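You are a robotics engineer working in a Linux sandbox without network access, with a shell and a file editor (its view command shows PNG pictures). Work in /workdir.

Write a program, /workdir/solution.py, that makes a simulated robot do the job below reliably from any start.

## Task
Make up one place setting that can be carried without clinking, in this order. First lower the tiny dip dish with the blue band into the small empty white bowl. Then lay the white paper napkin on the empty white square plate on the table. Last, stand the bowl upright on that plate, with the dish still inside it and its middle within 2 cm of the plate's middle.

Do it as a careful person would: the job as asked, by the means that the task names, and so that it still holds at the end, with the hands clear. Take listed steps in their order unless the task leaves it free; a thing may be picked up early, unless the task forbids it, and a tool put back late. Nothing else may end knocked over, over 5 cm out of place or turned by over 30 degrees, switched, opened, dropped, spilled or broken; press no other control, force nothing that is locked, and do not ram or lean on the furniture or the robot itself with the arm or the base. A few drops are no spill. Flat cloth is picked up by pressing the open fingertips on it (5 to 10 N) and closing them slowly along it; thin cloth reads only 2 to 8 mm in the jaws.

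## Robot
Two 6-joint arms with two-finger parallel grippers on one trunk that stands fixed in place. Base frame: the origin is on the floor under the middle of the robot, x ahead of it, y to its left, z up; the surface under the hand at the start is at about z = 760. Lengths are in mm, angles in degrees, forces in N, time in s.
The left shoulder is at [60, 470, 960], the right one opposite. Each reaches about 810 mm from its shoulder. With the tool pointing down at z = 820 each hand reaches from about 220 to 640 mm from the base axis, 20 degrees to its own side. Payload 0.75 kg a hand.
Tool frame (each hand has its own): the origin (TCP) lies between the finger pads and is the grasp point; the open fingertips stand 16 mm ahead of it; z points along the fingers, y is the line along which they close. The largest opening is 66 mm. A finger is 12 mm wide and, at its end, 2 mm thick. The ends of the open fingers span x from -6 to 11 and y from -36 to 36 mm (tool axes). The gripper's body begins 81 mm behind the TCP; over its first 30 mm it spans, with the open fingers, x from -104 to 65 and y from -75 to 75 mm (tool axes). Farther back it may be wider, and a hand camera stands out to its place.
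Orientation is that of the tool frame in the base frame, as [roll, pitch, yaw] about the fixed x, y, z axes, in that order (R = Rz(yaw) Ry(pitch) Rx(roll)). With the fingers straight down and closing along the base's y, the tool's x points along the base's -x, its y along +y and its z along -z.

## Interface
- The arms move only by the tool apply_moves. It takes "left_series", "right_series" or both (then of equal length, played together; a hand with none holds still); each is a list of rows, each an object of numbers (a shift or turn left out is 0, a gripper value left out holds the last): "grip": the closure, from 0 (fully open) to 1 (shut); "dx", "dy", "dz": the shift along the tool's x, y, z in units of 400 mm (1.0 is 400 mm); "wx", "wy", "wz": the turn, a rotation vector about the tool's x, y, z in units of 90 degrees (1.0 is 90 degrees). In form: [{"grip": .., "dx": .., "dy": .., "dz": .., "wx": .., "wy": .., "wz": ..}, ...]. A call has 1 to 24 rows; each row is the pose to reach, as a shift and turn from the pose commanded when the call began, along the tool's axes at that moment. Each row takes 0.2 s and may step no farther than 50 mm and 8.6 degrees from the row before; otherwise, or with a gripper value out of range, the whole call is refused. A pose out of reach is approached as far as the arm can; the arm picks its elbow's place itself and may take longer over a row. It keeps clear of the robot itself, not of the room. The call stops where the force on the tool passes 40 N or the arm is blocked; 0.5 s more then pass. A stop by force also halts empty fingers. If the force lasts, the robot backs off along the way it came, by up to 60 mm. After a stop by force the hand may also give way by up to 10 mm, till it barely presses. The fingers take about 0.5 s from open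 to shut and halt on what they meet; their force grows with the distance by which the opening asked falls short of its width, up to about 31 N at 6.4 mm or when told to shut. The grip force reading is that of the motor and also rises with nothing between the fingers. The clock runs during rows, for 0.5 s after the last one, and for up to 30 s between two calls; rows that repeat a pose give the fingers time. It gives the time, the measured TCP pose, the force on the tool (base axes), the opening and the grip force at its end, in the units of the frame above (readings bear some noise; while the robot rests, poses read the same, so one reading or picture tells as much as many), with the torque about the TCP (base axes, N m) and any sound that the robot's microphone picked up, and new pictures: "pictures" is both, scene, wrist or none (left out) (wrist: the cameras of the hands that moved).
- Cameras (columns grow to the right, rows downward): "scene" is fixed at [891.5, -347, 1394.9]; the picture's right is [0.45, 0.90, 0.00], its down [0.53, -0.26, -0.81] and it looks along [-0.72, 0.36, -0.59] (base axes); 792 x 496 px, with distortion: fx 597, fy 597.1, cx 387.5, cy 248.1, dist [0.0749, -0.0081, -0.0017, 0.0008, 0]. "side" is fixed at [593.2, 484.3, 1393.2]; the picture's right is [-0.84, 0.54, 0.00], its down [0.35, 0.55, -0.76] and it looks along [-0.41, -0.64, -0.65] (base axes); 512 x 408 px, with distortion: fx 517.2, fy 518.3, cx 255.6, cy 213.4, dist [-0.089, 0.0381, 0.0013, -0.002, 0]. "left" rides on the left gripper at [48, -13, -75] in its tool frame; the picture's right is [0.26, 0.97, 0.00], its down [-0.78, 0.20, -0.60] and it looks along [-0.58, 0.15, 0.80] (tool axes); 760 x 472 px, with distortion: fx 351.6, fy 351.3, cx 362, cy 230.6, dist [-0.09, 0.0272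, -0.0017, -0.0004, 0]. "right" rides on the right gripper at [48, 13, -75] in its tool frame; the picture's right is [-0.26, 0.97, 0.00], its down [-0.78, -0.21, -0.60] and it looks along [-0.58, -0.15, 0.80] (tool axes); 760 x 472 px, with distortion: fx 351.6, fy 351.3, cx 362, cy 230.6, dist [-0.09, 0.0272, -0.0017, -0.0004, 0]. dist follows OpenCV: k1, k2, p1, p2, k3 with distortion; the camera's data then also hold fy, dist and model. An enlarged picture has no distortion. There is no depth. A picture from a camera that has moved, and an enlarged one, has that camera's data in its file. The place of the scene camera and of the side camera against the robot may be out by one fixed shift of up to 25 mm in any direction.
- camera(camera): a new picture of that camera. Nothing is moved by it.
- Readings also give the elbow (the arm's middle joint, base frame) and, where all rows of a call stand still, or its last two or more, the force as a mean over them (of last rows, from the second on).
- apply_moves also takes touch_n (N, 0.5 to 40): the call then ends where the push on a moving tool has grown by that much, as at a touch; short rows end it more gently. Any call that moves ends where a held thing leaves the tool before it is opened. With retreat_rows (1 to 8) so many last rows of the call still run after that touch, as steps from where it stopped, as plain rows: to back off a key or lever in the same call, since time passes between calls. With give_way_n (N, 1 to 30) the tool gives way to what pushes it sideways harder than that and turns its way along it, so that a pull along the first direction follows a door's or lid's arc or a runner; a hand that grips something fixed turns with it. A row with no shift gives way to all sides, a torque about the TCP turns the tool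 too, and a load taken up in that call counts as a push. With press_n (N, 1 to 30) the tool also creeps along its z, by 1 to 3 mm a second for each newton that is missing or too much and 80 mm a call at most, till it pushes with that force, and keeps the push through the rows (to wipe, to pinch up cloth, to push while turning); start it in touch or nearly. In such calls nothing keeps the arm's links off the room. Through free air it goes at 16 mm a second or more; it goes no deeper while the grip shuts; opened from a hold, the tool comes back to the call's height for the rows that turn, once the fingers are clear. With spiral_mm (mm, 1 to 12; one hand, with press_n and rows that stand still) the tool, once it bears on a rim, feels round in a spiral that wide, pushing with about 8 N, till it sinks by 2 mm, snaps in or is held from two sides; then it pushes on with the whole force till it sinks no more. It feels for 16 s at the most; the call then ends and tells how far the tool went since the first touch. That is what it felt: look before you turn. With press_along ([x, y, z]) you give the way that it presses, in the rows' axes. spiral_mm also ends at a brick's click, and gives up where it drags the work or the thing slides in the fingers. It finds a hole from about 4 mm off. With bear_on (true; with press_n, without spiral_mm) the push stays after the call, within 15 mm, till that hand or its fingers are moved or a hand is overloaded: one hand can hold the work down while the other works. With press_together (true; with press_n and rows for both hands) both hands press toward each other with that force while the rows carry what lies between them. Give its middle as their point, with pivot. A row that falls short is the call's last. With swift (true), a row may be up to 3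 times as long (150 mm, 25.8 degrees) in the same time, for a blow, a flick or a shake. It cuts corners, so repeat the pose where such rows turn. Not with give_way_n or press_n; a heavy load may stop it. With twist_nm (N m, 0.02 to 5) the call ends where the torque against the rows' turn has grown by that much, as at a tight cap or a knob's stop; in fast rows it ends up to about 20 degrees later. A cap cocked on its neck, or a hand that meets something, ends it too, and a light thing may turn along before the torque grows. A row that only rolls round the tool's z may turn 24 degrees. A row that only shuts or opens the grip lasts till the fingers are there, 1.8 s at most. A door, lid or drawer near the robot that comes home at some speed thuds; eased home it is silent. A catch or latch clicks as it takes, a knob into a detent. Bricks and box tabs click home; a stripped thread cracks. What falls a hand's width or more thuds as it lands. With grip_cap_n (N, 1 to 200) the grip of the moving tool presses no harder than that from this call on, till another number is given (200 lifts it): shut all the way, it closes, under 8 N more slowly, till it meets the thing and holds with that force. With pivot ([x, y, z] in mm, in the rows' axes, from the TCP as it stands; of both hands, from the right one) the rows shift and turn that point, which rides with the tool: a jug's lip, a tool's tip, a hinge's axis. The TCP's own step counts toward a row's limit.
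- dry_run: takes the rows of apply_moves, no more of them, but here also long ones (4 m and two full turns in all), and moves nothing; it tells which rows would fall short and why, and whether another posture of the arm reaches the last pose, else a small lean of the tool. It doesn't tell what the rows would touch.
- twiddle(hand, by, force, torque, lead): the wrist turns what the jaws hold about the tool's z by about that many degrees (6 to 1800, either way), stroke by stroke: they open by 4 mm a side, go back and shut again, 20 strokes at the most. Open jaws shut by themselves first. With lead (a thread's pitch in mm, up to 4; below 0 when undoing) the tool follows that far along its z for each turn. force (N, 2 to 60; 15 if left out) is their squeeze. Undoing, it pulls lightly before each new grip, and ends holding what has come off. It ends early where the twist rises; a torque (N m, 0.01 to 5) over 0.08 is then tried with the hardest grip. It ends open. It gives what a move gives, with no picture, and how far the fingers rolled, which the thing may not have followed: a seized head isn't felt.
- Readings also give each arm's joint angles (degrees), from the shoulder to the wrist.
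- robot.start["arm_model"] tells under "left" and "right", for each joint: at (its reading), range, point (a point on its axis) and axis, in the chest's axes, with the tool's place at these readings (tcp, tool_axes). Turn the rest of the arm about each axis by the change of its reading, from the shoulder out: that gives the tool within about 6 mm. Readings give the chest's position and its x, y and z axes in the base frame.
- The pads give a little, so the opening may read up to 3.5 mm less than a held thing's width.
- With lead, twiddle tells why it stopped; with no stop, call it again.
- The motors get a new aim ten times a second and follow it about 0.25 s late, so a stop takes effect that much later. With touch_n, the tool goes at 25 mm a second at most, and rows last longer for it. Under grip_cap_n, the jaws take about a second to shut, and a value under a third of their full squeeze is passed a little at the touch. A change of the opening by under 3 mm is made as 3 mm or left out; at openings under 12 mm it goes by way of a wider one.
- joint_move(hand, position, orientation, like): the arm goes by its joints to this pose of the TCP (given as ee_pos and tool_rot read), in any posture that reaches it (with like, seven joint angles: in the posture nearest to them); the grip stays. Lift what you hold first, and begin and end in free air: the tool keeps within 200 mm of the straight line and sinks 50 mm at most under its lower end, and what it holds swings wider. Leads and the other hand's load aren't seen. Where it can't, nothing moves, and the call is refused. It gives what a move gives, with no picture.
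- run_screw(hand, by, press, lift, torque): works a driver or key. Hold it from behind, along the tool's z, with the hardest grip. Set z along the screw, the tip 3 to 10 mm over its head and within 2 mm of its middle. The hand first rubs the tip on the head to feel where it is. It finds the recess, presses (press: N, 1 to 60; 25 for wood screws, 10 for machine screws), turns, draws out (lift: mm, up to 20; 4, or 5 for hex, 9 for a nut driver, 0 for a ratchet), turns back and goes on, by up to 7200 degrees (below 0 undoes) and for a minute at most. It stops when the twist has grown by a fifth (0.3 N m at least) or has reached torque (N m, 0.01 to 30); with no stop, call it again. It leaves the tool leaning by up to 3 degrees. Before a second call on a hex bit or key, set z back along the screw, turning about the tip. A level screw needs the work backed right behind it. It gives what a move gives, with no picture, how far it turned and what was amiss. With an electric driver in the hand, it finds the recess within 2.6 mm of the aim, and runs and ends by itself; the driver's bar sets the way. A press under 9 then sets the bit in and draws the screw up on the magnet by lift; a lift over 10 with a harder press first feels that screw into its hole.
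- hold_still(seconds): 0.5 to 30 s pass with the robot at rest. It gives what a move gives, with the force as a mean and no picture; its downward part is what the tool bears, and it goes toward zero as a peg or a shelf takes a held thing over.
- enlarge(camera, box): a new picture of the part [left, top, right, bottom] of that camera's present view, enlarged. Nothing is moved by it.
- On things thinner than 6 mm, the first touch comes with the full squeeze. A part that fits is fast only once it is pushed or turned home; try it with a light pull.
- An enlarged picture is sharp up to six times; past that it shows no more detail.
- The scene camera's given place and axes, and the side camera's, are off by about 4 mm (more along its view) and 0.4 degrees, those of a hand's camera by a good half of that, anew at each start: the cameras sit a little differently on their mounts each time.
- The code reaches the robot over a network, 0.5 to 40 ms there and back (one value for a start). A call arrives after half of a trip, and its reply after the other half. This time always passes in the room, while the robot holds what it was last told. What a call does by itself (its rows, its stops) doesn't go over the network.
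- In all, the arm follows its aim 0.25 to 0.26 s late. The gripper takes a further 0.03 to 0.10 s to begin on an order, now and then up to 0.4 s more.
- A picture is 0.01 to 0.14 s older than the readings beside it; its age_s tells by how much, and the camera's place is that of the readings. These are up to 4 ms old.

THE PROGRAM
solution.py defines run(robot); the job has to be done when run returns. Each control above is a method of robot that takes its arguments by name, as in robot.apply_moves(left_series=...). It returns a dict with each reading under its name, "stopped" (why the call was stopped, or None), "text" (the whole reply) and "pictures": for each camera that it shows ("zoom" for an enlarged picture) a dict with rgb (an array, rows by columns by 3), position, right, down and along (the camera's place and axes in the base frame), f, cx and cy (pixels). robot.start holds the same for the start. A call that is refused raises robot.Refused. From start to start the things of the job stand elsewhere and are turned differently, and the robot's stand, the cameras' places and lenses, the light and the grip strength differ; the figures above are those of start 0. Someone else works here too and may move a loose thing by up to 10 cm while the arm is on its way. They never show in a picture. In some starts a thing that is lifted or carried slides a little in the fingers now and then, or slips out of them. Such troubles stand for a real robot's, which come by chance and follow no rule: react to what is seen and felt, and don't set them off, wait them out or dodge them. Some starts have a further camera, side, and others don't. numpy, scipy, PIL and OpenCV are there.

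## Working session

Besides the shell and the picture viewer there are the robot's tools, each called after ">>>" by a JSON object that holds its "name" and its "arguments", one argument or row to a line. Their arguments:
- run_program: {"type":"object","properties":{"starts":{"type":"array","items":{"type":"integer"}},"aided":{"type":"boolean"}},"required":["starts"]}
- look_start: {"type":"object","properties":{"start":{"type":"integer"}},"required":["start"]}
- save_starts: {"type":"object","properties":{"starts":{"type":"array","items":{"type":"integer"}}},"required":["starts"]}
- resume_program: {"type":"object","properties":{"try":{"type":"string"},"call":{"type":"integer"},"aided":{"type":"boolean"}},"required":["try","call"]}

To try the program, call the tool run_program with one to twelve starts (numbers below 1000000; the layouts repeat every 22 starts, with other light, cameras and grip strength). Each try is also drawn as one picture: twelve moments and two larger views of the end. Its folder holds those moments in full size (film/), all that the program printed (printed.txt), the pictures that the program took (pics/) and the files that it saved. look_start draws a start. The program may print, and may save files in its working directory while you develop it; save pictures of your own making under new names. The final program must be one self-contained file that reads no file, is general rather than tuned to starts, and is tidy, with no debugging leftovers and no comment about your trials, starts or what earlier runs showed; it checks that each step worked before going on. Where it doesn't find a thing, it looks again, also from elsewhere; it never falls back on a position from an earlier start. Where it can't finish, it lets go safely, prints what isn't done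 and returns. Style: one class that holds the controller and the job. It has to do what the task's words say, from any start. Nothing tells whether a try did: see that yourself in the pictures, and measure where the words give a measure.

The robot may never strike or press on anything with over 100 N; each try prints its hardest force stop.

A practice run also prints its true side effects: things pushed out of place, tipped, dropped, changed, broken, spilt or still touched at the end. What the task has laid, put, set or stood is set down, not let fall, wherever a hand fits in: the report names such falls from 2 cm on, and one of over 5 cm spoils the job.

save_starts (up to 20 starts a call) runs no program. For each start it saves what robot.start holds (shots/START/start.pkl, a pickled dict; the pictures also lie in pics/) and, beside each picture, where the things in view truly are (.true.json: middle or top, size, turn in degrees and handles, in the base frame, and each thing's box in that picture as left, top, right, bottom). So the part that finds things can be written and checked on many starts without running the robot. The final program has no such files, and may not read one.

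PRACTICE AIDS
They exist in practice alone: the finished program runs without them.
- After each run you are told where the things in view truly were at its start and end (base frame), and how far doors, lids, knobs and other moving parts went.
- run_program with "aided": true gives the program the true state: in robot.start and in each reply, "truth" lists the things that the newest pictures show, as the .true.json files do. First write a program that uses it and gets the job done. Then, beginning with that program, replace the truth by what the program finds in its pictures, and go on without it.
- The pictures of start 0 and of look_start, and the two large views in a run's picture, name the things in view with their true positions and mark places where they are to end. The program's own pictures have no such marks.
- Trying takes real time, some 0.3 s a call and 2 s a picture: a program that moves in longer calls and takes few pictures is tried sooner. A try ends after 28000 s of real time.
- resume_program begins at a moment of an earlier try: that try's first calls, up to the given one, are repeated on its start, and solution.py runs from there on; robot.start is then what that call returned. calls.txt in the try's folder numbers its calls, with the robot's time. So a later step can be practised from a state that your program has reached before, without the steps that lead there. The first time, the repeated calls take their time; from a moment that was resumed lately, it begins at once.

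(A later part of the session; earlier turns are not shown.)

```bash
cd /workdir && cat src/vision.py
```

```text
import cv2
import numpy as np
from scipy.spatial.transform import Rotation

TABLE = 760.0
UP = np.array([0.0, 0.0, 1.0])

# Height of each thing's rim over its foot, and its largest radius.
HEIGHT = {"dish": 30.0, "bowl": 57.0, "plate": 20.0, "napkin": 1.5}
RADIUS = {"dish": 42.5, "bowl": 54.0, "plate": 106.0, "napkin": 68.0}
# The inner and the outer circle that show as a rim's edges: radius, and depth under the rim's top.
RINGS = {"dish": ((40.6, 0.0), (42.4, 1.2)), "bowl": ((51.7, 0.0), (53.9, 0.6))}
NAPKIN_HALF = 48.5
NAPKIN_BITE = 5.0
PLATE_DEPTH = 10.5
# A finger's edges as the hand's camera shows them: both ends in tool axes, y from the opening's side, and a count of points.
FINGER_EDGES = (((-10.2, 1.4, -20), (0.8, -1.5, 11.3), 14), ((0.8, -1.5, 11.3), (9.7, -1.5, 11.3), 5),
                ((9.7, 1.3, 11.3), (16.2, 14.2, -20), 14), ((-1.9, 1.9, -25), (3.9, 0.3, -7), 12))
CAMERA_AXES = ("right", "down", "along")


def turn(vector):
    """Rotation matrix of a rotation vector in degrees."""
    return Rotation.from_rotvec(vector, degrees=True).as_matrix()


def turn_vector(matrix):
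    return Rotation.from_matrix(matrix).as_rotvec(degrees=True)


def unit(vector):
    return vector / (np.linalg.norm(vector, axis=-1, keepdims=True) + 1e-12)


def level(vector):
    return np.array([vector[0], vector[1], 0.0])


def apart(a, b):
    return float(np.linalg.norm(level(a - b)))


def lean_of(axes):
    """How far a thing's upright is from the vertical, in degrees."""
    return float(np.degrees(np.arccos(np.clip(axes[2, 2], -1, 1))))


def project(cam, points):
    """Pixels of points in the base frame; far outside for those not ahead."""
    rel = np.atleast_2d(points) - cam["position"]
    depth = np.maximum(rel @ cam["along"], 1e-3)
    x, y = rel @ cam["right"] / depth, rel @ cam["down"] / depth
    k1, k2, p1, p2 = cam.get("dist", np.zeros(5))[:4]
    r2 = np.minimum(x * x + y * y, 2.0)
    gain = 1 + k1 * r2 + k2 * r2 * r2
    u = x * gain + 2 * p1 * x * y + p2 * (r2 + 2 * x * x)
    v = y * gain + 2 * p2 * x * y + p1 * (r2 + 2 * y * y)
    pixels = np.c_[cam["f"] * u + cam["cx"], cam.get("fy", cam["f"]) * v + cam["cy"]]
    return np.clip(pixels, -2e4, 2e4)


def rays(cam, pixels):
    """Directions in the base frame of the sight lines through pixels."""
    matrix = np.array([[cam["f"], 0, cam["cx"]], [0, cam.get("fy", cam["f"]), cam["cy"]], [0, 0, 1]])
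    flat = cv2.undistortPoints(np.asarray(pixels, float).reshape(-1, 1, 2), matrix,
                               np.asarray(cam.get("dist", np.zeros(5)), float))[:, 0]
    return cam["along"] + flat[:, :1] * cam["right"] + flat[:, 1:] * cam["down"]


def onto_level(cam, pixels, z):
    way = rays(cam, pixels)
    return cam["position"] + way * ((z - cam["position"][2]) / np.minimum(way[:, 2:], -1e-3))


def sample(image, pixels):
    pixels = pixels.astype(np.float32)
    return cv2.remap(image, pixels[..., 0], pixels[..., 1], cv2.INTER_LINEAR, borderMode=cv2.BORDER_REPLICATE)


def prepare(cam):
    """Adds to a picture its gradients, its noise level and masks of the usable and of the deep blue pixels."""
    cam = dict(cam)
    image = cv2.GaussianBlur(cam["rgb"].astype(np.float32), (0, 0), 0.9)
    cam["smooth"] = image
    cam["gx"] = cv2.Scharr(image, -1, 1, 0) / 32
    cam["gy"] = cv2.Scharr(image, -1, 0, 1) / 32
    cam["floor"] = 0.8 + 1.8 * float(np.median(np.hypot(cam["gx"].mean(2), cam["gy"].mean(2))))
    cam["white"] = float(np.percentile(image.mean(2), 90))
    blue = tint(image)
    cam["blue"] = cv2.dilate((blue > np.median(blue) + 0.11).astype(np.float32), np.ones((3, 3), np.uint8), iterations=2)
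    free = np.zeros(image.shape[:2], np.uint8)
    free[3:-3, 3:-3] = 1
    cam["free"] = free
    return cam


def hide(cam, solids):
    """The picture without what lies behind convex sets of points."""
    cam = {key: value for key, value in cam.items() if key != "edges"}
    cam["free"] = cam["free"].copy()
    for solid in solids:
        cv2.fillConvexPoly(cam["free"], cv2.convexHull(project(cam, solid).astype(np.int32)), 0)
    return cam


def turned(cam, spin, about):
    """The picture as taken by a camera that is turned about a point."""
    return dict(cam, position=about + spin @ (cam["position"] - about), **{key: spin @ cam[key] for key in CAMERA_AXES})


def mount(cam, position, axes, opening):
    """A hand camera's place and axes in its tool's axes: the place from which the fingers look as they do."""
    cam = turned(dict(cam, position=cam["position"] - position), axes.T, np.zeros(3))
    lines = [(np.linspace(first, last, count + 4) + [0, opening / 2, 0]) * [1, side, 1]
             for first, last, count in FINGER_EDGES for side in (1, -1)]
    points, ahead = (np.vstack([line[part] for line in lines]) for part in (slice(2, -2), slice(3, -1)))
    normals = unit(project(cam, ahead) - project(cam, points))[:, ::-1] * [1, -1]
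    grid, best = np.stack(np.meshgrid(*[np.arange(-8.0, 9.0)] * 3), -1).reshape(-1, 3), np.zeros(3)
    for step, blur in ((1.0, 2), (0.25, 1)):
        image = np.log(cv2.GaussianBlur(cam["rgb"].astype(np.float32).mean(2), (0, 0), blur) + 20)
        shifts = best + grid * step
        pixels = project(cam, (points - shifts[:, None]).reshape(-1, 3)).reshape(len(shifts), -1, 2)
        contrast = np.abs(sample(image, pixels + normals * blur) - sample(image, pixels - normals * blur))
        best = shifts[np.argmax((contrast / (contrast + 0.3)).mean(1) - (shifts ** 2).sum(1) / 1000)]
    return dict({key: cam[key] for key in CAMERA_AXES}, position=cam["position"] + best)


def usable(cam, pixels):
    rows, cols = cam["free"].shape
    u, v = np.round(pixels).astype(int).T
    return cam["free"][np.clip(v, 0, rows - 1), np.clip(u, 0, cols - 1)] > 0


def outline(kind, count):
    """Rings of points on a thing's edges about its rim's middle, and their outward normals."""
    angle = (np.arange(count) + 0.5) * 2 * np.pi / count
    out = np.c_[np.cos(angle), np.sin(angle), np.zeros(count)]
    if kind in RINGS:
        return [out * radius - UP * depth for radius, depth in RINGS[kind]], out
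    if kind == "plate":
        waves = np.cos(np.outer(angle, [4, 8, 12, 16])) @ [-0.051, 0.012, -0.0044, 0.002]
        points = out * (98.7 * (1 + waves))[:, None]
        return [points], unit(np.cross(np.roll(points, -1, 0) - np.roll(points, 1, 0), UP))
    side = np.round(angle / (np.pi / 2)) * np.pi / 2
    normals = np.c_[np.cos(side), np.sin(side), np.zeros(count)]
    return [NAPKIN_HALF * (normals + np.cross(UP, normals) * ((angle - side) / (np.pi / 4))[:, None])], normals


def edge_points(cam):
    """Sharp edges of a picture: pixels, unit normals and weights."""
    if "edges" not in cam:
        gx, gy = cam["gx"], cam["gy"]
        xx, yy, xy = (gx * gx).mean(2), (gy * gy).mean(2), (gx * gy).mean(2)
        size = np.sqrt(xx + yy)
        broad = np.hypot(cv2.GaussianBlur(gx.mean(2), (0, 0), 3), cv2.GaussianBlur(gy.mean(2), (0, 0), 3))
        sharp = size - broad
        v, u = np.nonzero((sharp > 0.5 * cam["floor"]) & (cam["free"] > 0))
        angle = 0.5 * np.arctan2(2 * xy[v, u], xx[v, u] - yy[v, u])
        pixels, normals = np.c_[u, v].astype(float), np.c_[np.cos(angle), np.sin(angle)]
        ahead, behind = (size[tuple(np.round(pixels + sign * normals).astype(int).T[::-1])] for sign in (1, -1))
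        keep = (size[v, u] >= ahead) & (size[v, u] >= behind)
        strength = sharp[v, u][keep] ** 2
        cam["edges"] = pixels[keep], normals[keep], strength / (strength + cam["floor"] ** 2)
    return cam["edges"]


def candidates(cam, kind, guess, reach, scales, most=5):
    """Likely rim middles and turns within reach of a guess, by votes of the edges seen from above."""
    cell = 2.0
    blur = {"dish": 1.0, "bowl": 1.1, "plate": 1.5, "napkin": 1.7}[kind]
    pad = int(RADIUS[kind] * max(scales) / cell) + 3
    half = int(reach / cell) + pad
    pixels, normals, weights = edge_points(cam)
    here = onto_level(cam, pixels, guess[2])
    step = (onto_level(cam, pixels + normals[:, ::-1] * [-1, 1], guess[2]) - here)[:, :2] / cell
    index = np.round((here[:, :2] - guess[:2]) / cell).astype(int) + half
    length = np.linalg.norm(step, axis=1)
    keep = ((index >= 0) & (index <= 2 * half)).all(1) & (length < 4)
    if kind == "bowl":
        keep &= cam["blue"][tuple(pixels.astype(int).T[::-1])] == 0
    angle = 2 * np.arctan2(step[keep, 0], -step[keep, 1])
    field = np.zeros((2 * half + 1, 2 * half + 1, 2), np.float32)
    np.add.at(field, (index[keep, 1], index[keep, 0]),
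              np.c_[np.cos(angle), np.sin(angle)] * (weights * length)[keep, None])
    field = cv2.GaussianBlur(field, (0, 0), blur) * blur * 2.5
    field /= np.maximum(1.0, np.linalg.norm(field, axis=2, keepdims=True))
    rings, outward = outline(kind, 120)
    points = np.mean(rings, axis=0)
    best = np.full((2 * (half - pad) + 1,) * 2, -1.0, np.float32)
    choice = np.zeros(best.shape + (2,))
    for scale in scales:
        for yaw in (0,) if kind in RINGS else range(0, 90, 6):
            spin = turn(UP * yaw)
            at = np.round(points @ spin.T * scale / cell).astype(int) + pad
            angle = 2 * (np.arctan2(outward[:, 1], outward[:, 0]) + np.radians(yaw))
            template = np.zeros((2 * pad + 1, 2 * pad + 1, 2), np.float32)
            np.add.at(template, (at[:, 1], at[:, 0]), np.c_[np.cos(angle), np.sin(angle)] / len(points))
            votes = cv2.matchTemplate(field, template, cv2.TM_CCORR)
            choice[votes > best] = scale, yaw
            best = np.maximum(best, votes)
    found = []
    for _ in range(most):
        row, col = np.unravel_index(np.argmax(best), best.shape)
        if best[row, col] < 0.08:
            break
        scale, yaw = choice[row, col]
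        middle = guess + cell * np.array([col - half + pad, row - half + pad, 0])
        found.append((cam["position"] + (middle - cam["position"]) / scale, turn(UP * yaw)))
        cv2.circle(best, (int(col), int(row)), 5, -1.0, -1)
    return found


def edge_offsets(cam, kind, pixels, normals, span):
    """For each place on an outline, how far along its normal the best edge lies, and how clear that is.

    pixels holds one row of places for each ring; the rings of a rim are looked for together.
    """
    steps = np.linspace(-2 * span - 1, 2 * span + 1, 41)
    line = (pixels[:, :, None] + normals[:, None] * steps[:, None]).reshape(-1, len(steps), 2)
    gx, gy = (sample(cam[key], line).reshape(*pixels.shape[:2], len(steps), 3) for key in ("gx", "gy"))
    nx, ny = normals[:, :1, None], normals[:, 1:, None]
    across, along = gx * nx + gy * ny, gy * nx - gx * ny
    strength = np.sqrt((across ** 2).mean(3)) - 2 * np.sqrt((along ** 2).mean(3))
    if kind == "dish":
        # Into the blue band red falls most, and out of it red gains most or all colours fall.
        strength[0] = np.minimum(strength[0], np.maximum(across[0, ..., 2], 0) - across[0, ..., 0])
        strength[1] *= np.where(across[1, ..., 0] > across[1, ..., 2], 0.7, 0.1)
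    if kind == "bowl":
        # The rim's top is lighter than the wall inside it, and mostly than what lies outside.
        strength[0] *= across[0].mean(2) > 0
        strength[1] *= np.where(across[1].mean(2) < 0, 1.0, 0.4)
        strength *= 1 - sample(cam["blue"], line).reshape(strength.shape)
    if kind == "plate":
        # An edge that is lighter outside is more often that of a gleam on the rim.
        strength[0] *= np.where(across[0].mean(2) < 0, 1.0, 0.35)
    strength = np.maximum(strength, 0)
    total = (strength / (strength + 2 * cam["floor"])).sum(0)
    peak = np.zeros(total.shape, bool)
    peak[:, 1:-1] = (total[:, 1:-1] >= total[:, :-2]) & (total[:, 1:-1] > total[:, 2:])
    merit = peak * total * np.exp(-0.5 * (steps / span) ** 2)
    each, pick = np.arange(len(merit)), np.clip(merit.argmax(1), 1, len(steps) - 2)
    low, top, high = (total[each, pick + k] for k in (-1, 0, 1))
    shift = np.clip(0.5 * (high - low) / np.maximum(2 * top - low - high, 1e-6), -0.5, 0.5)
    power = (strength[:, each, pick] ** 2).sum(0)
    return steps[pick] + shift * (steps[1] - steps[0]), (merit.max(1) > 0) * power / (power + cam["floor"] ** 2)


def fit(cam, kind, middle, axes, slack, tilt_slack, span=3.0, spin_slack=20.0):
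    """Fits a thing's outline to a picture. The slacks (mm, degrees) bound the trust in the guess."""
    rings, outward = outline(kind, 96)
    points, tangents = rings[0], np.cross(UP, outward)
    per_mm = cam["f"] / np.linalg.norm(middle - cam["position"])
    rough = max(0.7, per_mm * (2.5 if kind == "napkin" else 0.4))
    trust = 1 / np.r_[np.broadcast_to(slack, 3), np.broadcast_to(tilt_slack, 2), 1e-3 if kind in RINGS else spin_slack]

    def frame(state):
        return axes @ turn([state[3], state[4], 0]) @ turn(UP * state[5])

    def seen_at(state, local=points):
        return project(cam, middle + axes @ state[:3] + local @ frame(state).T)

    state = np.zeros(6)
    for width in np.maximum(span * per_mm * np.array([1, 1, 0.7, 0.5, 0.35, 0.25, 0.2, 0.2]), 1.3 * rough):
        pixels = seen_at(state)
        normals = unit(seen_at(state, points + tangents) - pixels)[:, ::-1] * [-1, 1]
        normals *= np.sign(((seen_at(state, points + outward) - pixels) * normals).sum(1))[:, None]
        shown = usable(cam, pixels)
        offsets, clear = edge_offsets(cam, kind, np.array([seen_at(state, ring) for ring in rings]), normals, width)
        slopes = np.stack([((seen_at(state + 0.1 * e) - pixels) * normals).sum(1) / 0.1 for e in np.eye(6)], 1)
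        change = np.zeros(6)
        for _ in range(3):
            miss = offsets - slopes @ change
            weight = shown * clear / (1 + (miss / (0.6 * width)) ** 2) / (3 * rough) ** 2
            normal = slopes.T @ (slopes * weight[:, None]) + np.diag(trust ** 2)
            change = np.linalg.solve(normal, slopes.T @ (weight * offsets) - trust ** 2 * state)
        state = state + change
    hits = shown * clear * np.exp(-0.5 * ((offsets - slopes @ change) / rough) ** 2)
    return {"kind": kind, "middle": middle + axes @ state[:3], "axes": frame(state), "shown": shown.mean(),
            "score": hits.sum() / max(shown.sum(), 0.45 * len(shown)), "pixels": pixels, "hits": hits}


def tint(colours):
    """How much bluer than red colours are."""
    return (colours[..., 2] - colours[..., 0]) / (colours[..., 2] + colours[..., 0] + 20)


def blueness(cam, thing):
    """How much bluer the outer edge of a round thing is than its inside, in its bluer third."""
    angle = np.linspace(0, 2 * np.pi, 48, endpoint=False)
    out = np.c_[np.cos(angle), np.sin(angle), 0 * angle] @ thing["axes"].T
    radius = RADIUS[thing["kind"]]
    pixels = np.stack([project(cam, thing["middle"] + out * (radius + d)) for d in (-12, -2, -1, 0, 1, 2.5)], 1)
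    blue = tint(sample(cam["smooth"], pixels))
    gain = (blue[:, 1:].max(1) - blue[:, 0])[usable(cam, pixels[:, 2])]
    return float(np.percentile(gain, 80)) if len(gain) else 0.0


def finger_solids(position, axes, opening):
    """Convex point sets, a little oversize, that hold the two fingers."""
    # Sections of a finger: place along the tool's z, extent along its x, and thickness.
    sections = np.array([[-70, -30, 26, 60], [-42, -24, 22, 30], [-20, -17, 15, 15], [17.5, -8, 7.5, 4]])
    sections = np.array([np.interp(np.linspace(0, 3, 13), range(4), column) for column in sections.T]).T
    return [np.array([[x, sign * (opening / 2 + y), z] for z, back, front, thick in sections
                      for x in (back, 0, front) for y in (-1.5, thick)]) @ axes.T + position for sign in (1, -1)]


def vessel_solid(vessel):
    """A convex point set, a little oversize, that holds a dish or a bowl."""
    out = outline(vessel["kind"], 24)[1] * (RADIUS[vessel["kind"]] + 3)
    depth = UP * HEIGHT[vessel["kind"]]
    points = np.vstack([out + UP * 2, 0.85 * out - 0.6 * depth, 0.55 * out - depth])
    return vessel["middle"] + points @ vessel["axes"].T


def inside(cam, thing, low, high):
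    """Colours of a thing's face between two shares of its outline, and the share of sharp edges there."""
    ring = outline(thing["kind"], 40)[0][-1]
    depth = 0.4 * HEIGHT[thing["kind"]] * (thing["kind"] == "plate")
    points = np.vstack([ring * share - UP * depth for share in np.linspace(low, high, 6)])
    pixels = project(cam, thing["middle"] + points @ thing["axes"].T)
    pixels = pixels[usable(cam, pixels)][None]
    if pixels.shape[1] < 10:
        return np.zeros((1, 3)), 1.0
    slope = np.hypot(sample(cam["gx"], pixels).mean(2), sample(cam["gy"], pixels).mean(2))
    return sample(cam["smooth"], pixels)[0], float((slope > 2.5 * cam["floor"]).mean())


def belief(cam, thing, empty=True):
    """How well a fitted outline and what lies inside it agree with the looks of its kind, from 0 to 1."""
    colours, busy = inside(cam, thing, 0.15, 0.75)
    grey = colours.mean(1)
    merit = thing["score"] * min(1.0, np.median(grey) / (0.65 * cam["white"])) ** 2
    if empty:
        merit *= (1 - busy) ** 2
    if thing["kind"] == "dish":
        merit *= np.clip(blueness(cam, thing) / 0.06, 0.3, 1)
    if thing["kind"] == "plate" and empty:
        merit *= np.clip(2 - np.ptp(np.percentile(tint(colours), [10, 90])) / 0.035, 0.3, 1)
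    if thing["kind"] == "napkin":
        weakest_side = np.roll(thing["hits"], 12).reshape(4, -1).mean(1).min()
        shading = np.ptp(np.percentile(grey, [10, 90])) / (np.median(grey) + 10)
        merit *= min(1.0, 0.5 + 1.5 * weakest_side) * np.clip(1.6 - shading / 0.25, 0.3, 1)
    return float(merit)


def spot(cam, kind, guess, reach, rise, tilt_slack, empty=False):
    """The things of a kind that a picture may show within reach of a guess and within rise of its height.

    The likeliest comes first.
    """
    height = cam["position"][2] - guess[2]
    count = 1 + int(2 * rise / (0.035 * height))
    scales = height / (height + rise * (2 * np.arange(count) + 1 - count) / count)
    things = [fit(cam, kind, middle, axes, (20, 20, 0.7 * rise), tilt_slack)
              for middle, axes in candidates(cam, kind, guess, reach, scales)]
    things = [dict(thing, belief=belief(cam, thing, empty)) for thing in things
              if abs(thing["middle"][2] - guess[2]) < 1.6 * rise]
    return sorted(things, key=lambda thing: -thing["belief"])


def glimpse(cam, kind, guess, axes, reach):
    """A bowl or a plate near a guess, where a held thing hides the most of it; None if too little of it shows."""
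    guesses = [guess] + [middle for middle, _ in candidates(cam, kind, guess, reach, (0.97, 1.03), 2)]
    thing = max((fit(cam, kind, middle, axes, (8, 8, 3), 1.0, spin_slack=1.5) for middle in guesses),
                key=lambda thing: thing["score"])
    return thing if thing["hits"].mean() > max(0.5 * thing["shown"], 0.07 if kind == "plate" else 0.1) else None


def dish_inside(cam, bowl):
    """The dish that a picture shows in a bowl, or None."""
    leans = [turn(UP * way) @ [lean, 0, 0] for lean, step in ((0, 360), (14, 60), (30, 40)) for way in range(0, 360, step)]
    dishes = [fit(cam, "dish", bowl["middle"] - UP * 13, turn(lean) @ bowl["axes"], 5, 10, span=4) for lean in leans]
    # A circle looks alike in two poses; the more level one is meant.
    dish = max(dishes, key=lambda thing: thing["score"] - lean_of(thing["axes"]) / 400)
    inside_bowl = apart(dish["middle"], bowl["middle"]) < 20
    return dish if inside_bowl and dish["score"] > 0.45 and blueness(cam, dish) > 0.04 else None


def paper_on(cam, plate):
    """The middle of what is warmer in colour than the plate's glaze, and its size as a share of the napkin's."""
    cell = 2.0
    grid = np.stack(np.meshgrid(*[np.arange(-110, 111, cell)] * 2, [0.0]), -1).reshape(-1, 3)
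    ring = outline("plate", 360)[0][0]
    share = np.linalg.norm(grid, axis=1) / np.linalg.norm(ring, axis=1)[
        np.degrees(np.arctan2(grid[:, 1], grid[:, 0])).astype(int)]
    points = plate["middle"] + (grid - np.outer(np.clip(2 - 2 * share, 0, 1), UP * PLATE_DEPTH)) @ plate["axes"].T
    pixels = project(cam, points)
    blue = tint(sample(cv2.GaussianBlur(cam["smooth"], (0, 0), 1.5), pixels[None])[0])
    shown = usable(cam, pixels)
    glaze = np.percentile(blue[shown & (share > 0.55) & (share < 0.94)], 85)
    side = int(np.sqrt(len(grid)))
    # The rim is left out, for its gleams are as warm as paper.
    paper = (shown & (share < 0.8) & (blue < glaze - 0.022)).reshape(side, side).astype(np.uint8)
    count, labels = cv2.connectedComponents(cv2.morphologyEx(paper, cv2.MORPH_OPEN, np.ones((9, 9), np.uint8)))
    if count < 2:
        return plate["middle"], 0.0
    patch = labels.ravel() == 1 + np.argmax(np.bincount(labels.ravel())[1:])
    return points[patch].mean(0), patch.sum() * (cell / 2 / NAPKIN_HALF) ** 2


def napkin_edge(napkin, heading, floor):
    """The place just within that edge of a napkin which a heading meets first; floor is the height of what it lies on."""
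    cam, edge = napkin["cam"], napkin["middle"] - heading * (NAPKIN_HALF - NAPKIN_BITE)
    # A creased napkin is smaller, and so seems to lie farther down the line of sight than it can.
    return np.r_[onto_level(cam, project(cam, edge), max(edge[2], floor - 7))[0, :2], floor]
```

```bash
cd /workdir && cat src/arm.py src/dev.py; cat tools/mk tools/t_survey.py tools/ed.py
```

```text
SHOULDER = {"left": np.array([60.0, 470.0, 960.0]), "right": np.array([60.0, -470.0, 960.0])}
# The way along the tool's y in which its camera sees best.
CAMERA_SIDE = {"left": 1.0, "right": -1.0}
FULL_OPENING = 66.0
FINGERTIP = 16.0
WRIST_TO_TCP = 200.0
WRIST_REACH = 585.0
ROW_KEYS = ("dx", "dy", "dz", "wx", "wy", "wz")
# Degrees by which each joint sags and by which friction holds it back; the shoulder's grow with the wrist's reach.
SAG = np.array([0.0, 0.0, 0.0, -0.3, 0.08, -0.08, 0.0])
FRICTION = np.array([0.15, 0.3, 0.0, 0.3, 0.16, 0.3, 0.15])
SAG_PER_MM = np.array([0, -0.003, 0, 0, 0, 0, 0])
FRICTION_PER_MM = np.array([0, 0.0019, 0, 0, 0, 0, 0])
# Degrees by which a held thing bends each joint, for each mm that the joint lowers the tool in a degree.
GIVE = {"dish": 0.015, "bowl": 0.04, "napkin": 0.0}


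def swing(start, end):
    """The smallest rotation that takes one unit vector to another."""
    axis = np.cross(start, end)
    return turn(unit(axis) * np.degrees(np.arctan2(np.linalg.norm(axis), start @ end)))


def twist(start, end):
    """Shift and turn from one pose to another, in base axes."""
    return np.r_[end[0] - start[0], turn_vector(end[1] @ start[1].T)]


def moved(pose, change):
    return pose[0] + change[:3], turn(change[3:]) @ pose[1]


def tool_axes(hand, heading, tilt):
    """Fingers down, closing along a heading and pointing that way by tilt."""
    z = heading * np.sin(np.radians(tilt)) - UP * np.cos(np.radians(tilt))
    y = CAMERA_SIDE[hand] * unit(heading - z * (heading @ z))
    return np.c_[np.cross(y, z), y, z]


def unrolled(hand, position, z):
    """Tool axes with the fingers along z and the wrist's last joint in the middle of its range."""
    x = -unit(level(position - SHOULDER[hand]))
    return swing(-UP, z) @ np.c_[x, np.cross(-UP, x), -UP]


def path(hand, start, end, step):
    """Poses along a straight line; the wrist rolls the way that keeps it within its range."""
    first, last = (turn_vector(unrolled(hand, p, axes[:, 2]).T @ axes)[2] for p, axes in (start, end))
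    change = twist(start, end)
    count = int(max(np.linalg.norm(change[:3]) / step,
                    max(np.linalg.norm(change[3:]), abs(last - first)) / min(7.5, 1 + step / 4))) + 1
    poses = []
    for share in np.arange(1, count + 1) / count:
        position = start[0] + change[:3] * share
        z = unit(start[1][:, 2] * (1 - share) + end[1][:, 2] * share)
        poses.append((position, unrolled(hand, position, z) @ turn(UP * (first + (last - first) * share))))
    return poses


def kinematics(model, joints):
    """The tool's pose at joint angles, and its shift and turn for a degree of each joint."""
    frame, shift, lines = np.eye(3), np.zeros(3), []
    for axis, point, change in zip(np.array(model["axis"]), np.array(model["point"]), joints - model["at"]):
        lines.append((frame @ axis, frame @ point + shift))
        spin = turn(axis * change)
        frame, shift = frame @ spin, shift + frame @ (point - spin @ point)
    tcp = frame @ model["tcp"] + shift
    slopes = np.array([np.r_[np.radians(np.cross(axis, tcp - point)), axis] for axis, point in lines]).T
    return (tcp, frame), slopes


def joints_after(model, joints, change):
    """The joint angles at which the tool is shifted and turned by a small change."""
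    goal = moved(kinematics(model, joints)[0], change)
    for _ in range(3):
        pose, slopes = kinematics(model, joints)
        joints = joints + np.linalg.solve(slopes.T @ slopes + 1e-3 * np.eye(len(joints)), slopes.T @ twist(pose, goal))
    return joints


def within_reach(hand, position, axes):
    """The position, drawn towards the shoulder as far as the arm's length demands."""
    wrist = position - axes[:, 2] * WRIST_TO_TCP - SHOULDER[hand]
    excess = np.linalg.norm(wrist[:2]) - np.sqrt(max(WRIST_REACH ** 2 - wrist[2] ** 2, 0))
    return position - unit(level(wrist)) * max(excess, 0)


import pickle, time, functools
np.set_printoptions(precision=1,suppress=True,linewidth=220)
NM={'dish':'dip dish','bowl':'small bowl','plate':'plate at the table edge','napkin':'paper napkin'}
LOG=open('log.txt','w'); MOV=open('mov.txt','w')
def log(*a): print(*a,file=LOG,flush=True)
NOSIDE=True
class Spy:
    def __init__(s,robot):
        s.r=robot; s.start=robot.start; s.Refused=robot.Refused; s.truth={}; s.upd(robot.start); s.n=0; s.t=0
        if NOSIDE: s.start=dict(s.start,pictures={k:v for k,v in s.start['pictures'].items() if k!='side'})
    def upd(s,rep):
        for t in rep.get('truth') or []: s.truth[t['name']]=t
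    def __getattr__(s,name):
        def call(**kw):
            rep=getattr(s.r,name)(**kw); s.upd(rep); s.n+=1; s.t=rep.get('t',s.t)
            if rep.get('stopped') and 'as much as was asked' not in rep['stopped']: log('   STOP',s.n,rep['stopped'][:150])
            for l in rep['text'].split('\n'):
                if 'sound' in l or 'heard' in l or 'microphone' in l: log('   SOUND',s.n,l[:120])
            return rep
        return call
    def tr(s,k):
        t=s.truth.get(NM[k])
        if not t: return ''
        if k=='napkin': return f"T:{np.array(t['centre']).astype(int)} top {t.get('top_z')} open {t.get('lies_open')}"
        return f"T:{k} {np.array(t['centre']).astype(int)} tilt {t.get('tilt')}"
COUNT=[0]; CUR=[None]
def keep(cam,tag,*things):
    COUNT[0]+=1; name='%02d_%s'%(COUNT[0],tag); s=CUR[0]
    im=cam['rgb'][:,:,::-1].copy()
    for f in things:
        for p,h,u in zip(f['pixels'],f['hits'],usable(cam,f['pixels'])):
            if u: cv2.circle(im,(int(p[0]*8),int(p[1]*8)),10,(0,int(255*h),int(255*(1-h))),-1,cv2.LINE_AA,3)
    cv2.imwrite(name+'.jpg',im)
    c={k:v for k,v in cam.items() if k not in('smooth','gx','gy','edges','free','rgb','blue')}
    pickle.dump(dict(cam=c,png=cv2.imencode('.jpg',cam['rgb'],[1,97])[1],free=np.packbits(cam['free']),truth=dict(s.robot.truth),things=[{k:v for k,v in t.items() if k!='cam'} for t in things],pose=s.pose(),opening=s.opening(),hand=s.hand,place=dict(s.place)),open(name+'.pkl','wb'))
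    return name
FITS=[]
_fit=fit
def fit(cam,*a,**k):
    f=_fit(cam,*a,**k); FITS.append((cam,f)); return f
def flush():
    groups={}
    for cam,f in FITS: groups.setdefault((id(cam['rgb']),f['kind']),[]).append((cam,f))
    FITS.clear()
    for (_,kind),g in groups.items():
        cam,f=max(g,key=lambda cf:cf[1].get('b',cf[1]['score'])); s=CUR[0]
        name=keep(cam,cam.get('name','h')+'_'+kind,f)
        log(f"   {name} b{f.get('b',0):.2f} s{f['score']:.2f} v{f['shown']:.2f}",f['middle'],'lean %.1f'%lean_of(f['axes']),s.robot.tr(kind))
_belief=belief
def belief(cam,f,e):
    f['b']=_belief(cam,f,e); return f['b']
_paper=paper_on
def paper_on(cam,plate):
    r=_paper(cam,plate); log('   paper',r[0]-plate['middle'],'size %.2f'%r[1],CUR[0].robot.tr('napkin'),CUR[0].robot.tr('plate')); return r
class Dev(PlaceSetting):
    def picture(s,name=None):
        flush(); cam=PlaceSetting.picture(s,name); cam['name']=name or s.hand[0]; return cam
    def setback(s,what,*lost):
        flush(); log('!!!! SETBACK',what[:110],lost); return PlaceSetting.setback(s,what,*lost)
    def follow(s,goals,**k):
        q0=s.joints(); PlaceSetting.follow(s,goals,**k); e=twist((goals[-1][0],goals[-1][1]),s.pose())
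        print(s.robot.n,s.hand[0],s.held and s.held['kind'],k.get('step',35),int(k.get('free',True)),int(s.anchored[s.hand]),'D%d'%apart(s.pose()[0],SHOULDER[s.hand]),'dq2 %.1f'%(s.joints()-q0)[1],'err %.1f %.1f %.1f'%(e[:3]@unit(level(s.pose()[0]-SHOULDER[s.hand])),e[:3]@np.cross(UP,unit(level(s.pose()[0]-SHOULDER[s.hand]))),e[2]),'ms %.2f %.2f'%(s.more_sag[s.hand][1],s.more_friction[s.hand][1]),file=MOV,flush=True)
    def grip(s,*a,**k):
        PlaceSetting.grip(s,*a,**k)
        if a[0]==16 and s.opening()>6: log('!!!! SETBACK thick %.1f'%s.opening())
    def play(s,*a,**k):
        flush(); return PlaceSetting.play(s,*a,**k)
def traced(name):
    inner=getattr(PlaceSetting,name)
    def call(s,*a,**k):
        flush(); arg=' '.join(x if isinstance(x,str) else x['kind'] if isinstance(x,dict) else '' for x in a)
        if name in('nest_dish','lay_napkin','stand_bowl','recover','set_aside','take','take_napkin','lower_dish','lower_bowl','spread','survey','release'): log(f'[{s.robot.n} t{s.robot.t:.0f}] {s.hand} {name} {arg}')
        r=inner(s,*a,**k)
        if name in('touch_down','rim_in_fingers') and r is not None: log('   ',name,np.array(r,float),'w',s.opening())
        if name=='look_at_held': log('    held',s.held['middle'],100*s.held['upright'],'gf',s.readings[s.hand+'_gripper_force'])
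        if name=='has_moved' and r: flush(); log('    MOVED',arg,s.place[a[0]])
        if name=='take_napkin': log('    napkin w',s.opening())
        if name=='survey': flush(); log('   ',s.place)
        return r
    setattr(Dev,name,call)
for n in('nest_dish','lay_napkin','stand_bowl','recover','set_aside','take','take_napkin','lower_dish','lower_bowl','spread','survey','release','touch_down','rim_in_fingers','look_at_held','has_moved'): traced(n)
def run(robot):
    s=CUR[0]=Dev(Spy(robot)); t=time.time(); log('MOUNT',{h:m['position']-[47.7,-12.7*CAMERA_SIDE[h],-75.3] for h,m in s.mount.items()})
    s.run(); flush(); log('END',s.done,s.robot.t,'real %.0f'%(time.time()-t))
    if 'plate' in s.place:
        cam=robot.start['pictures']['scene']; p=s.place['plate']; u,v=project(cam,p)[0]; w=150*cam['f']/np.linalg.norm(cam['position']-p); H,W=cam['rgb'].shape[:2]
        cv2.imwrite('end.jpg',s.robot.enlarge(camera='scene',box=[int(max(0,u-w)),int(max(0,v-w*.7)),int(min(W-1,u+w)),int(min(H-1,v+w*.6))])['pictures']['zoom']['rgb'][:,:,::-1])
        log('FINAL',*[s.robot.tr(k) for k in NM])
    s.use('left'); s.travel(np.array([250,330,1150.]),tool_axes('left',np.array([0,-1.,0]),0),66); s.move(np.array([250,330,1200.]),tool_axes('left',np.array([1.,0,0]),75))
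#!/bin/bash
cd /workdir
if [ "$1" = final ]; then cat src/vision.py src/arm.py src/job.py > solution.py; else cat src/vision.py src/arm.py src/job.py src/dev.py > solution.py; fi
python3 -m py_compile solution.py && (python3 -m pyflakes solution.py 2>/dev/null; true)
import sys,pickle,time; sys.path.insert(0,'/workdir/tools')
from common import load
for f in('vision','arm','job'): exec(open(f'/workdir/src/{f}.py').read())
from multiprocessing import Pool
cv2.setNumThreads(1)
NM={'dish':'dip dish','bowl':'small bowl','plate':'plate at the table edge','napkin':'paper napkin'}
class R: pass
def one(i):
    s,T=load(i); r=R(); r.start=s; p=PlaceSetting(r); out=[]
    for names in(('scene',),('scene','side')):
        cams=[prepare(s['pictures'][n]) for n in names if n in s['pictures']]
        for k in NM:
            pl=p.likeliest(cams,k); t=T.get(NM[k])
            if pl is None: out.append((i,len(names),k,'none',t is not None))
            elif t is None: out.append((i,len(names),k,'untrue',pl[:2].astype(int).tolist()))
            elif apart(pl,np.array(t['centre']))>45: out.append((i,len(names),k,'off',pl[:2].astype(int).tolist(),t['centre'][:2]))
    return out
if __name__=='__main__':
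    with Pool(2) as p:
        for o in p.map(one,range(40)):
            if o: print(o)
V='/workdir/src/vision.py'; J='/workdir/src/job.py'; A='/workdir/src/arm.py'; D='/workdir/src/dev.py'
def sub(f,a,b):
    s=open(f).read(); assert s.count(a)==1,(a,s.count(a)); open(f,'w').write(s.replace(a,b))
```

```bash
cd /workdir && sed -n 280,445p src/job.py; nproc; cat tools/common.py
```

```text
                axes = tool_axes(self.hand, heading, 0)
                position = guess - axes @ [-30, 0, 115]
            self.travel(position + UP * higher, axes, FULL_OPENING)
            thing = self.sight(kind, 140)
            if thing is None and higher:
                break
            if thing and not higher and apart(thing["middle"], guess) < 45:
                self.stood.append(thing["middle"])
                return thing
            higher = 0.0 if thing else 110.0
        self.ruled_out[kind].append(self.place[kind])
        raise self.setback(f"the {kind} is not where it was thought to be", kind)

    def mark(self, kind):
        """Notes where the fixed cameras show a thing, whose place the hand has just seen."""
        self.marks = {}
        for name in self.fixed:
            things = spot(self.picture(name), kind, self.standing(kind), 60, 30, 1.0)
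            if things and things[0]["belief"] > 0.45:
                self.marks[name] = things[0]["middle"]

    def has_moved(self, kind):
        """Whether the fixed cameras show the marked thing elsewhere; its place then follows."""
        for name, middle in self.marks.items():
            cam = self.picture(name)
            things = spot(cam, kind, middle, 130, 8, 1.0)
            if things and things[0]["belief"] > 0.4:
                shift = level(onto_level(cam, project(cam, things[0]["middle"]), middle[2])[0] - middle)
                if np.linalg.norm(shift) < 7:
                    return False
                self.place[kind] = self.place[kind] + shift
                self.marks = {other: place + shift for other, place in self.marks.items()}
                return True
        return False

    def look_at_held(self, least_depth=0.0):
        """Measures how the dish or the bowl sits in the fingers. Returns the picture without it."""
        cam, (position, axes), kind = self.picture(), self.pose(), self.held["kind"]
        side, radius = CAMERA_SIDE[self.hand], RADIUS[kind] - 1.5
        square = axes @ turn([side * WALL, 0, 0]) @ np.diag([1.0, -1.0, -1.0])
        before = swing(square[:, 2], axes @ self.held["upright"]) @ square
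        guesses = [(self.held_place(), before)] + [
            (position + axes @ [x, 0, z] - side * radius * frame[:, 1], frame)
            for frame in (square, before) for x in (-6, 6) for z in (-9, -4, 1, 6, 11)]
        thing = max((fit(cam, kind, *guess, (8, 2, 6), (3, 8), span=4) for guess in guesses),
                    key=lambda thing: thing["score"] - np.linalg.norm(thing["middle"] - self.held_place()) / 100)
        if thing["score"] < 0.4 or self.opening() < 0.8:
            raise self.setback(f"the {kind} does not show in the fingers")
        self.held.update(middle=axes.T @ (thing["middle"] - position), upright=axes.T @ thing["axes"][:, 2],
                         depth=self.rim_in_fingers(thing)[1])
        if self.held["depth"] < least_depth:
            raise self.setback(f"the {kind} hangs by too little of its rim")
        return hide(cam, [vessel_solid(thing)])

    def rim_in_fingers(self, vessel):
        """How far a rim lies to one side of the middle between the fingers, and how deep behind their tips."""
        position, axes = self.pose()
        rim = (vessel["middle"] + np.mean(outline(vessel["kind"], 360)[0], 0) @ vessel["axes"].T - position) @ axes
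        nearest = rim[np.argmin(np.linalg.norm(rim[:, :2], axis=1))]
        return np.linalg.norm(nearest[:2]), FINGERTIP - nearest[2]

    # ---- Choosing hands and places

    def distance(self, hand, kind):
        return apart(self.place[kind], SHOULDER[hand])

    def strain(self, hand, thing, goal):
        """By how much taking a thing to another would overstretch an arm."""
        return max(self.distance(hand, thing) - TAKE_REACH, self.distance(hand, goal) - PUT_REACH)

    def heading_at(self, point):
        """The way that the hand faces at a point.

        Where the arm has length to spare that is straight ahead, which keeps the hand's back off the things beside it.
        """
        outwards = unit(level(point - SHOULDER[self.hand]))
        spare = np.clip((PUT_REACH - apart(point, SHOULDER[self.hand])) / 2, 0, 55)
        return turn(UP * np.clip(-np.degrees(np.arctan2(outwards[1], outwards[0])), -spare, spare)) @ outwards

    def tilt_to_reach(self, point):
        """How far the fingers have to point outwards for the arm to reach a point on the table."""
        excess = apart(point, SHOULDER[self.hand]) - (WRIST_REACH - 12)
        return float(np.degrees(np.arcsin(np.clip(excess / WRIST_TO_TCP, 0, 0.7))))

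    def pinch_tilt(self, kind, middle):
        """The fingers lean as the wall does, and more where the arm's length asks for it."""
        return max(WALL, self.tilt_to_reach(middle - unit(level(middle - SHOULDER[self.hand])) * RADIUS[kind]))

    def crowding(self, position, axes, opening, *but):
        """How far the hand at a pose would reach into the things, with a margin round them."""
        body = np.array([[x, y, -81] for x in (-104, -50, 0, 65) for y in (-75, 0, 75)]) @ axes.T + position
        points = np.vstack([body, *finger_solids(position, axes, opening)])
        return max([0.0] + [np.minimum(RADIUS[kind] + 5 - np.linalg.norm((points - place)[:, :2], axis=1),
                                       place[2] + 4 - points[:, 2]).max()
                            for kind, place in self.place.items() if kind not in but])

    def free_spot(self, kind, near, hands):
        """A place for a thing on the clear part of the table between the others, in easy reach of the hands."""
        known = self.stood + list(self.place.values())
        clear = cv2.convexHull(np.array(known, np.float32)[:, :2].copy())
        but = (kind, "dish") if kind == "bowl" and self.done[0] else (kind,)

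        def cost(point):
            outside = -cv2.pointPolygonTest(clear, tuple(map(float, point[:2])), True)
            stretch = max(apart(point, SHOULDER[hand]) for hand in hands) - (PUT_REACH - 25)
            overlap = max(RADIUS[kind] + RADIUS[other] + (45 if other == "bowl" else 25) - apart(point, place)
                          for other, place in self.place.items() if other not in but)
            return apart(point, near) + 10 * max(outside, 0) + 8 * max(stretch, 0) + 15 * max(overlap, 0)

        offsets = np.arange(-220, 221, 10)
        return min((np.array([near[0] + x, near[1] + y, TABLE + HEIGHT[kind]]) for x in offsets for y in offsets), key=cost)

    def hand_for(self, thing, goal):
        """Takes up the hand that reaches both. Where none does, moves the bowl nearer and returns False."""
        best = min(SHOULDER, key=lambda hand: self.strain(hand, thing, goal))
        if self.strain(best, thing, goal) > 0 and "bowl" in (thing, goal):
            other = goal if thing == "bowl" else thing
            partner = min(SHOULDER, key=lambda hand: self.distance(hand, other))
            if self.distance(partner, "bowl") > (TAKE_REACH if thing == "bowl" else PUT_REACH):
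                self.use(min(SHOULDER, key=lambda hand: self.distance(hand, "bowl")))
                self.take(self.find("bowl"))
                self.set_aside({self.hand, partner})
                return False
            best = partner
        self.use(best)
        return True

    # ---- Handling the dish and the bowl

    def pinch_pose(self, vessel, dish):
        """The pose for a pinch on a rim, on a side with room for the fingers, and its depth."""
        kind, middle = vessel["kind"], vessel["middle"]
        upright, options = swing(UP, vessel["axes"][:, 2]), []
        for aside in (0, 20, -20, 40, -40, 65, -65, 90):
            heading = turn(UP * CAMERA_SIDE[self.hand] * aside) @ self.heading_at(middle)
            axes = upright @ tool_axes(self.hand, heading, self.pinch_tilt(kind, middle))
            rim = middle - upright @ heading * (RADIUS[kind] - 2.0)
            depth, but = PINCH_DEPTH[kind], ("dish", kind, "napkin")
            cost = abs(aside) / 10 + 3 * apart(rim, within_reach(self.hand, rim, axes))
            cost += 3 * self.crowding(rim, axes, PINCH_OPENING[kind], *but)
            if dish:
                free = rim[2] - (dish["middle"] - swing(UP, dish["axes"][:, 2]) @ heading * RADIUS["dish"])[2] - 1
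                depth = float(np.clip(free, 11, depth))
                cost += 2 * max(0, PINCH_DEPTH[kind] - free)
            options.append((cost, rim - axes[:, 2] * (FINGERTIP - depth), axes, depth))
        return min(options, key=lambda option: option[0])[1:]

    def straddle(self, vessel):
        """Brings the open fingers down astride a rim. Returns the vessel as it is seen from there."""
        kind = vessel["kind"]
        dish = dish_inside(vessel["cam"], vessel) if kind == "bowl" else None
        position, axes, depth = self.pinch_pose(vessel, dish)
        for _ in range(6):
            self.move(position - axes[:, 2] * (depth + 17), axes, opening=PINCH_OPENING[kind], step=15)
            closer = self.sight(kind, 100)
            if closer is None:
                raise self.setback(f"the {kind} is gone from under the fingers")
            shift, vessel = closer["middle"] - vessel["middle"], closer
            position = position + shift
            if np.linalg.norm(level(shift)) > 25:
                position, axes, depth = self.pinch_pose(vessel, None if dish is None else dish_inside(vessel["cam"], vessel))
            if np.linalg.norm(level(shift)) > 8:
                continue
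            self.settle(position - axes[:, 2] * (depth + 6), axes, step=4)
            self.move(position, axes, step=4, free=False)
            there = fit(self.picture(), kind, vessel["middle"], vessel["axes"], (5, 5, 2), 0.7)
2
import pickle, json, glob, os, numpy as np, cv2
def load(i):
    s=pickle.load(open(f'/workdir/shots/{i}/start.pkl','rb'))
    T={}
    for f in glob.glob(f'/workdir/shots/{i}/pics/*.true.json'):
        for t in json.load(open(f))['things']:
            T.setdefault(t['name'],t)
    return s,T
def cams(s):
    return s['pictures'] if 'pictures' in s else {k:s[k] for k in ('scene','side','left','right') if k in s}
```

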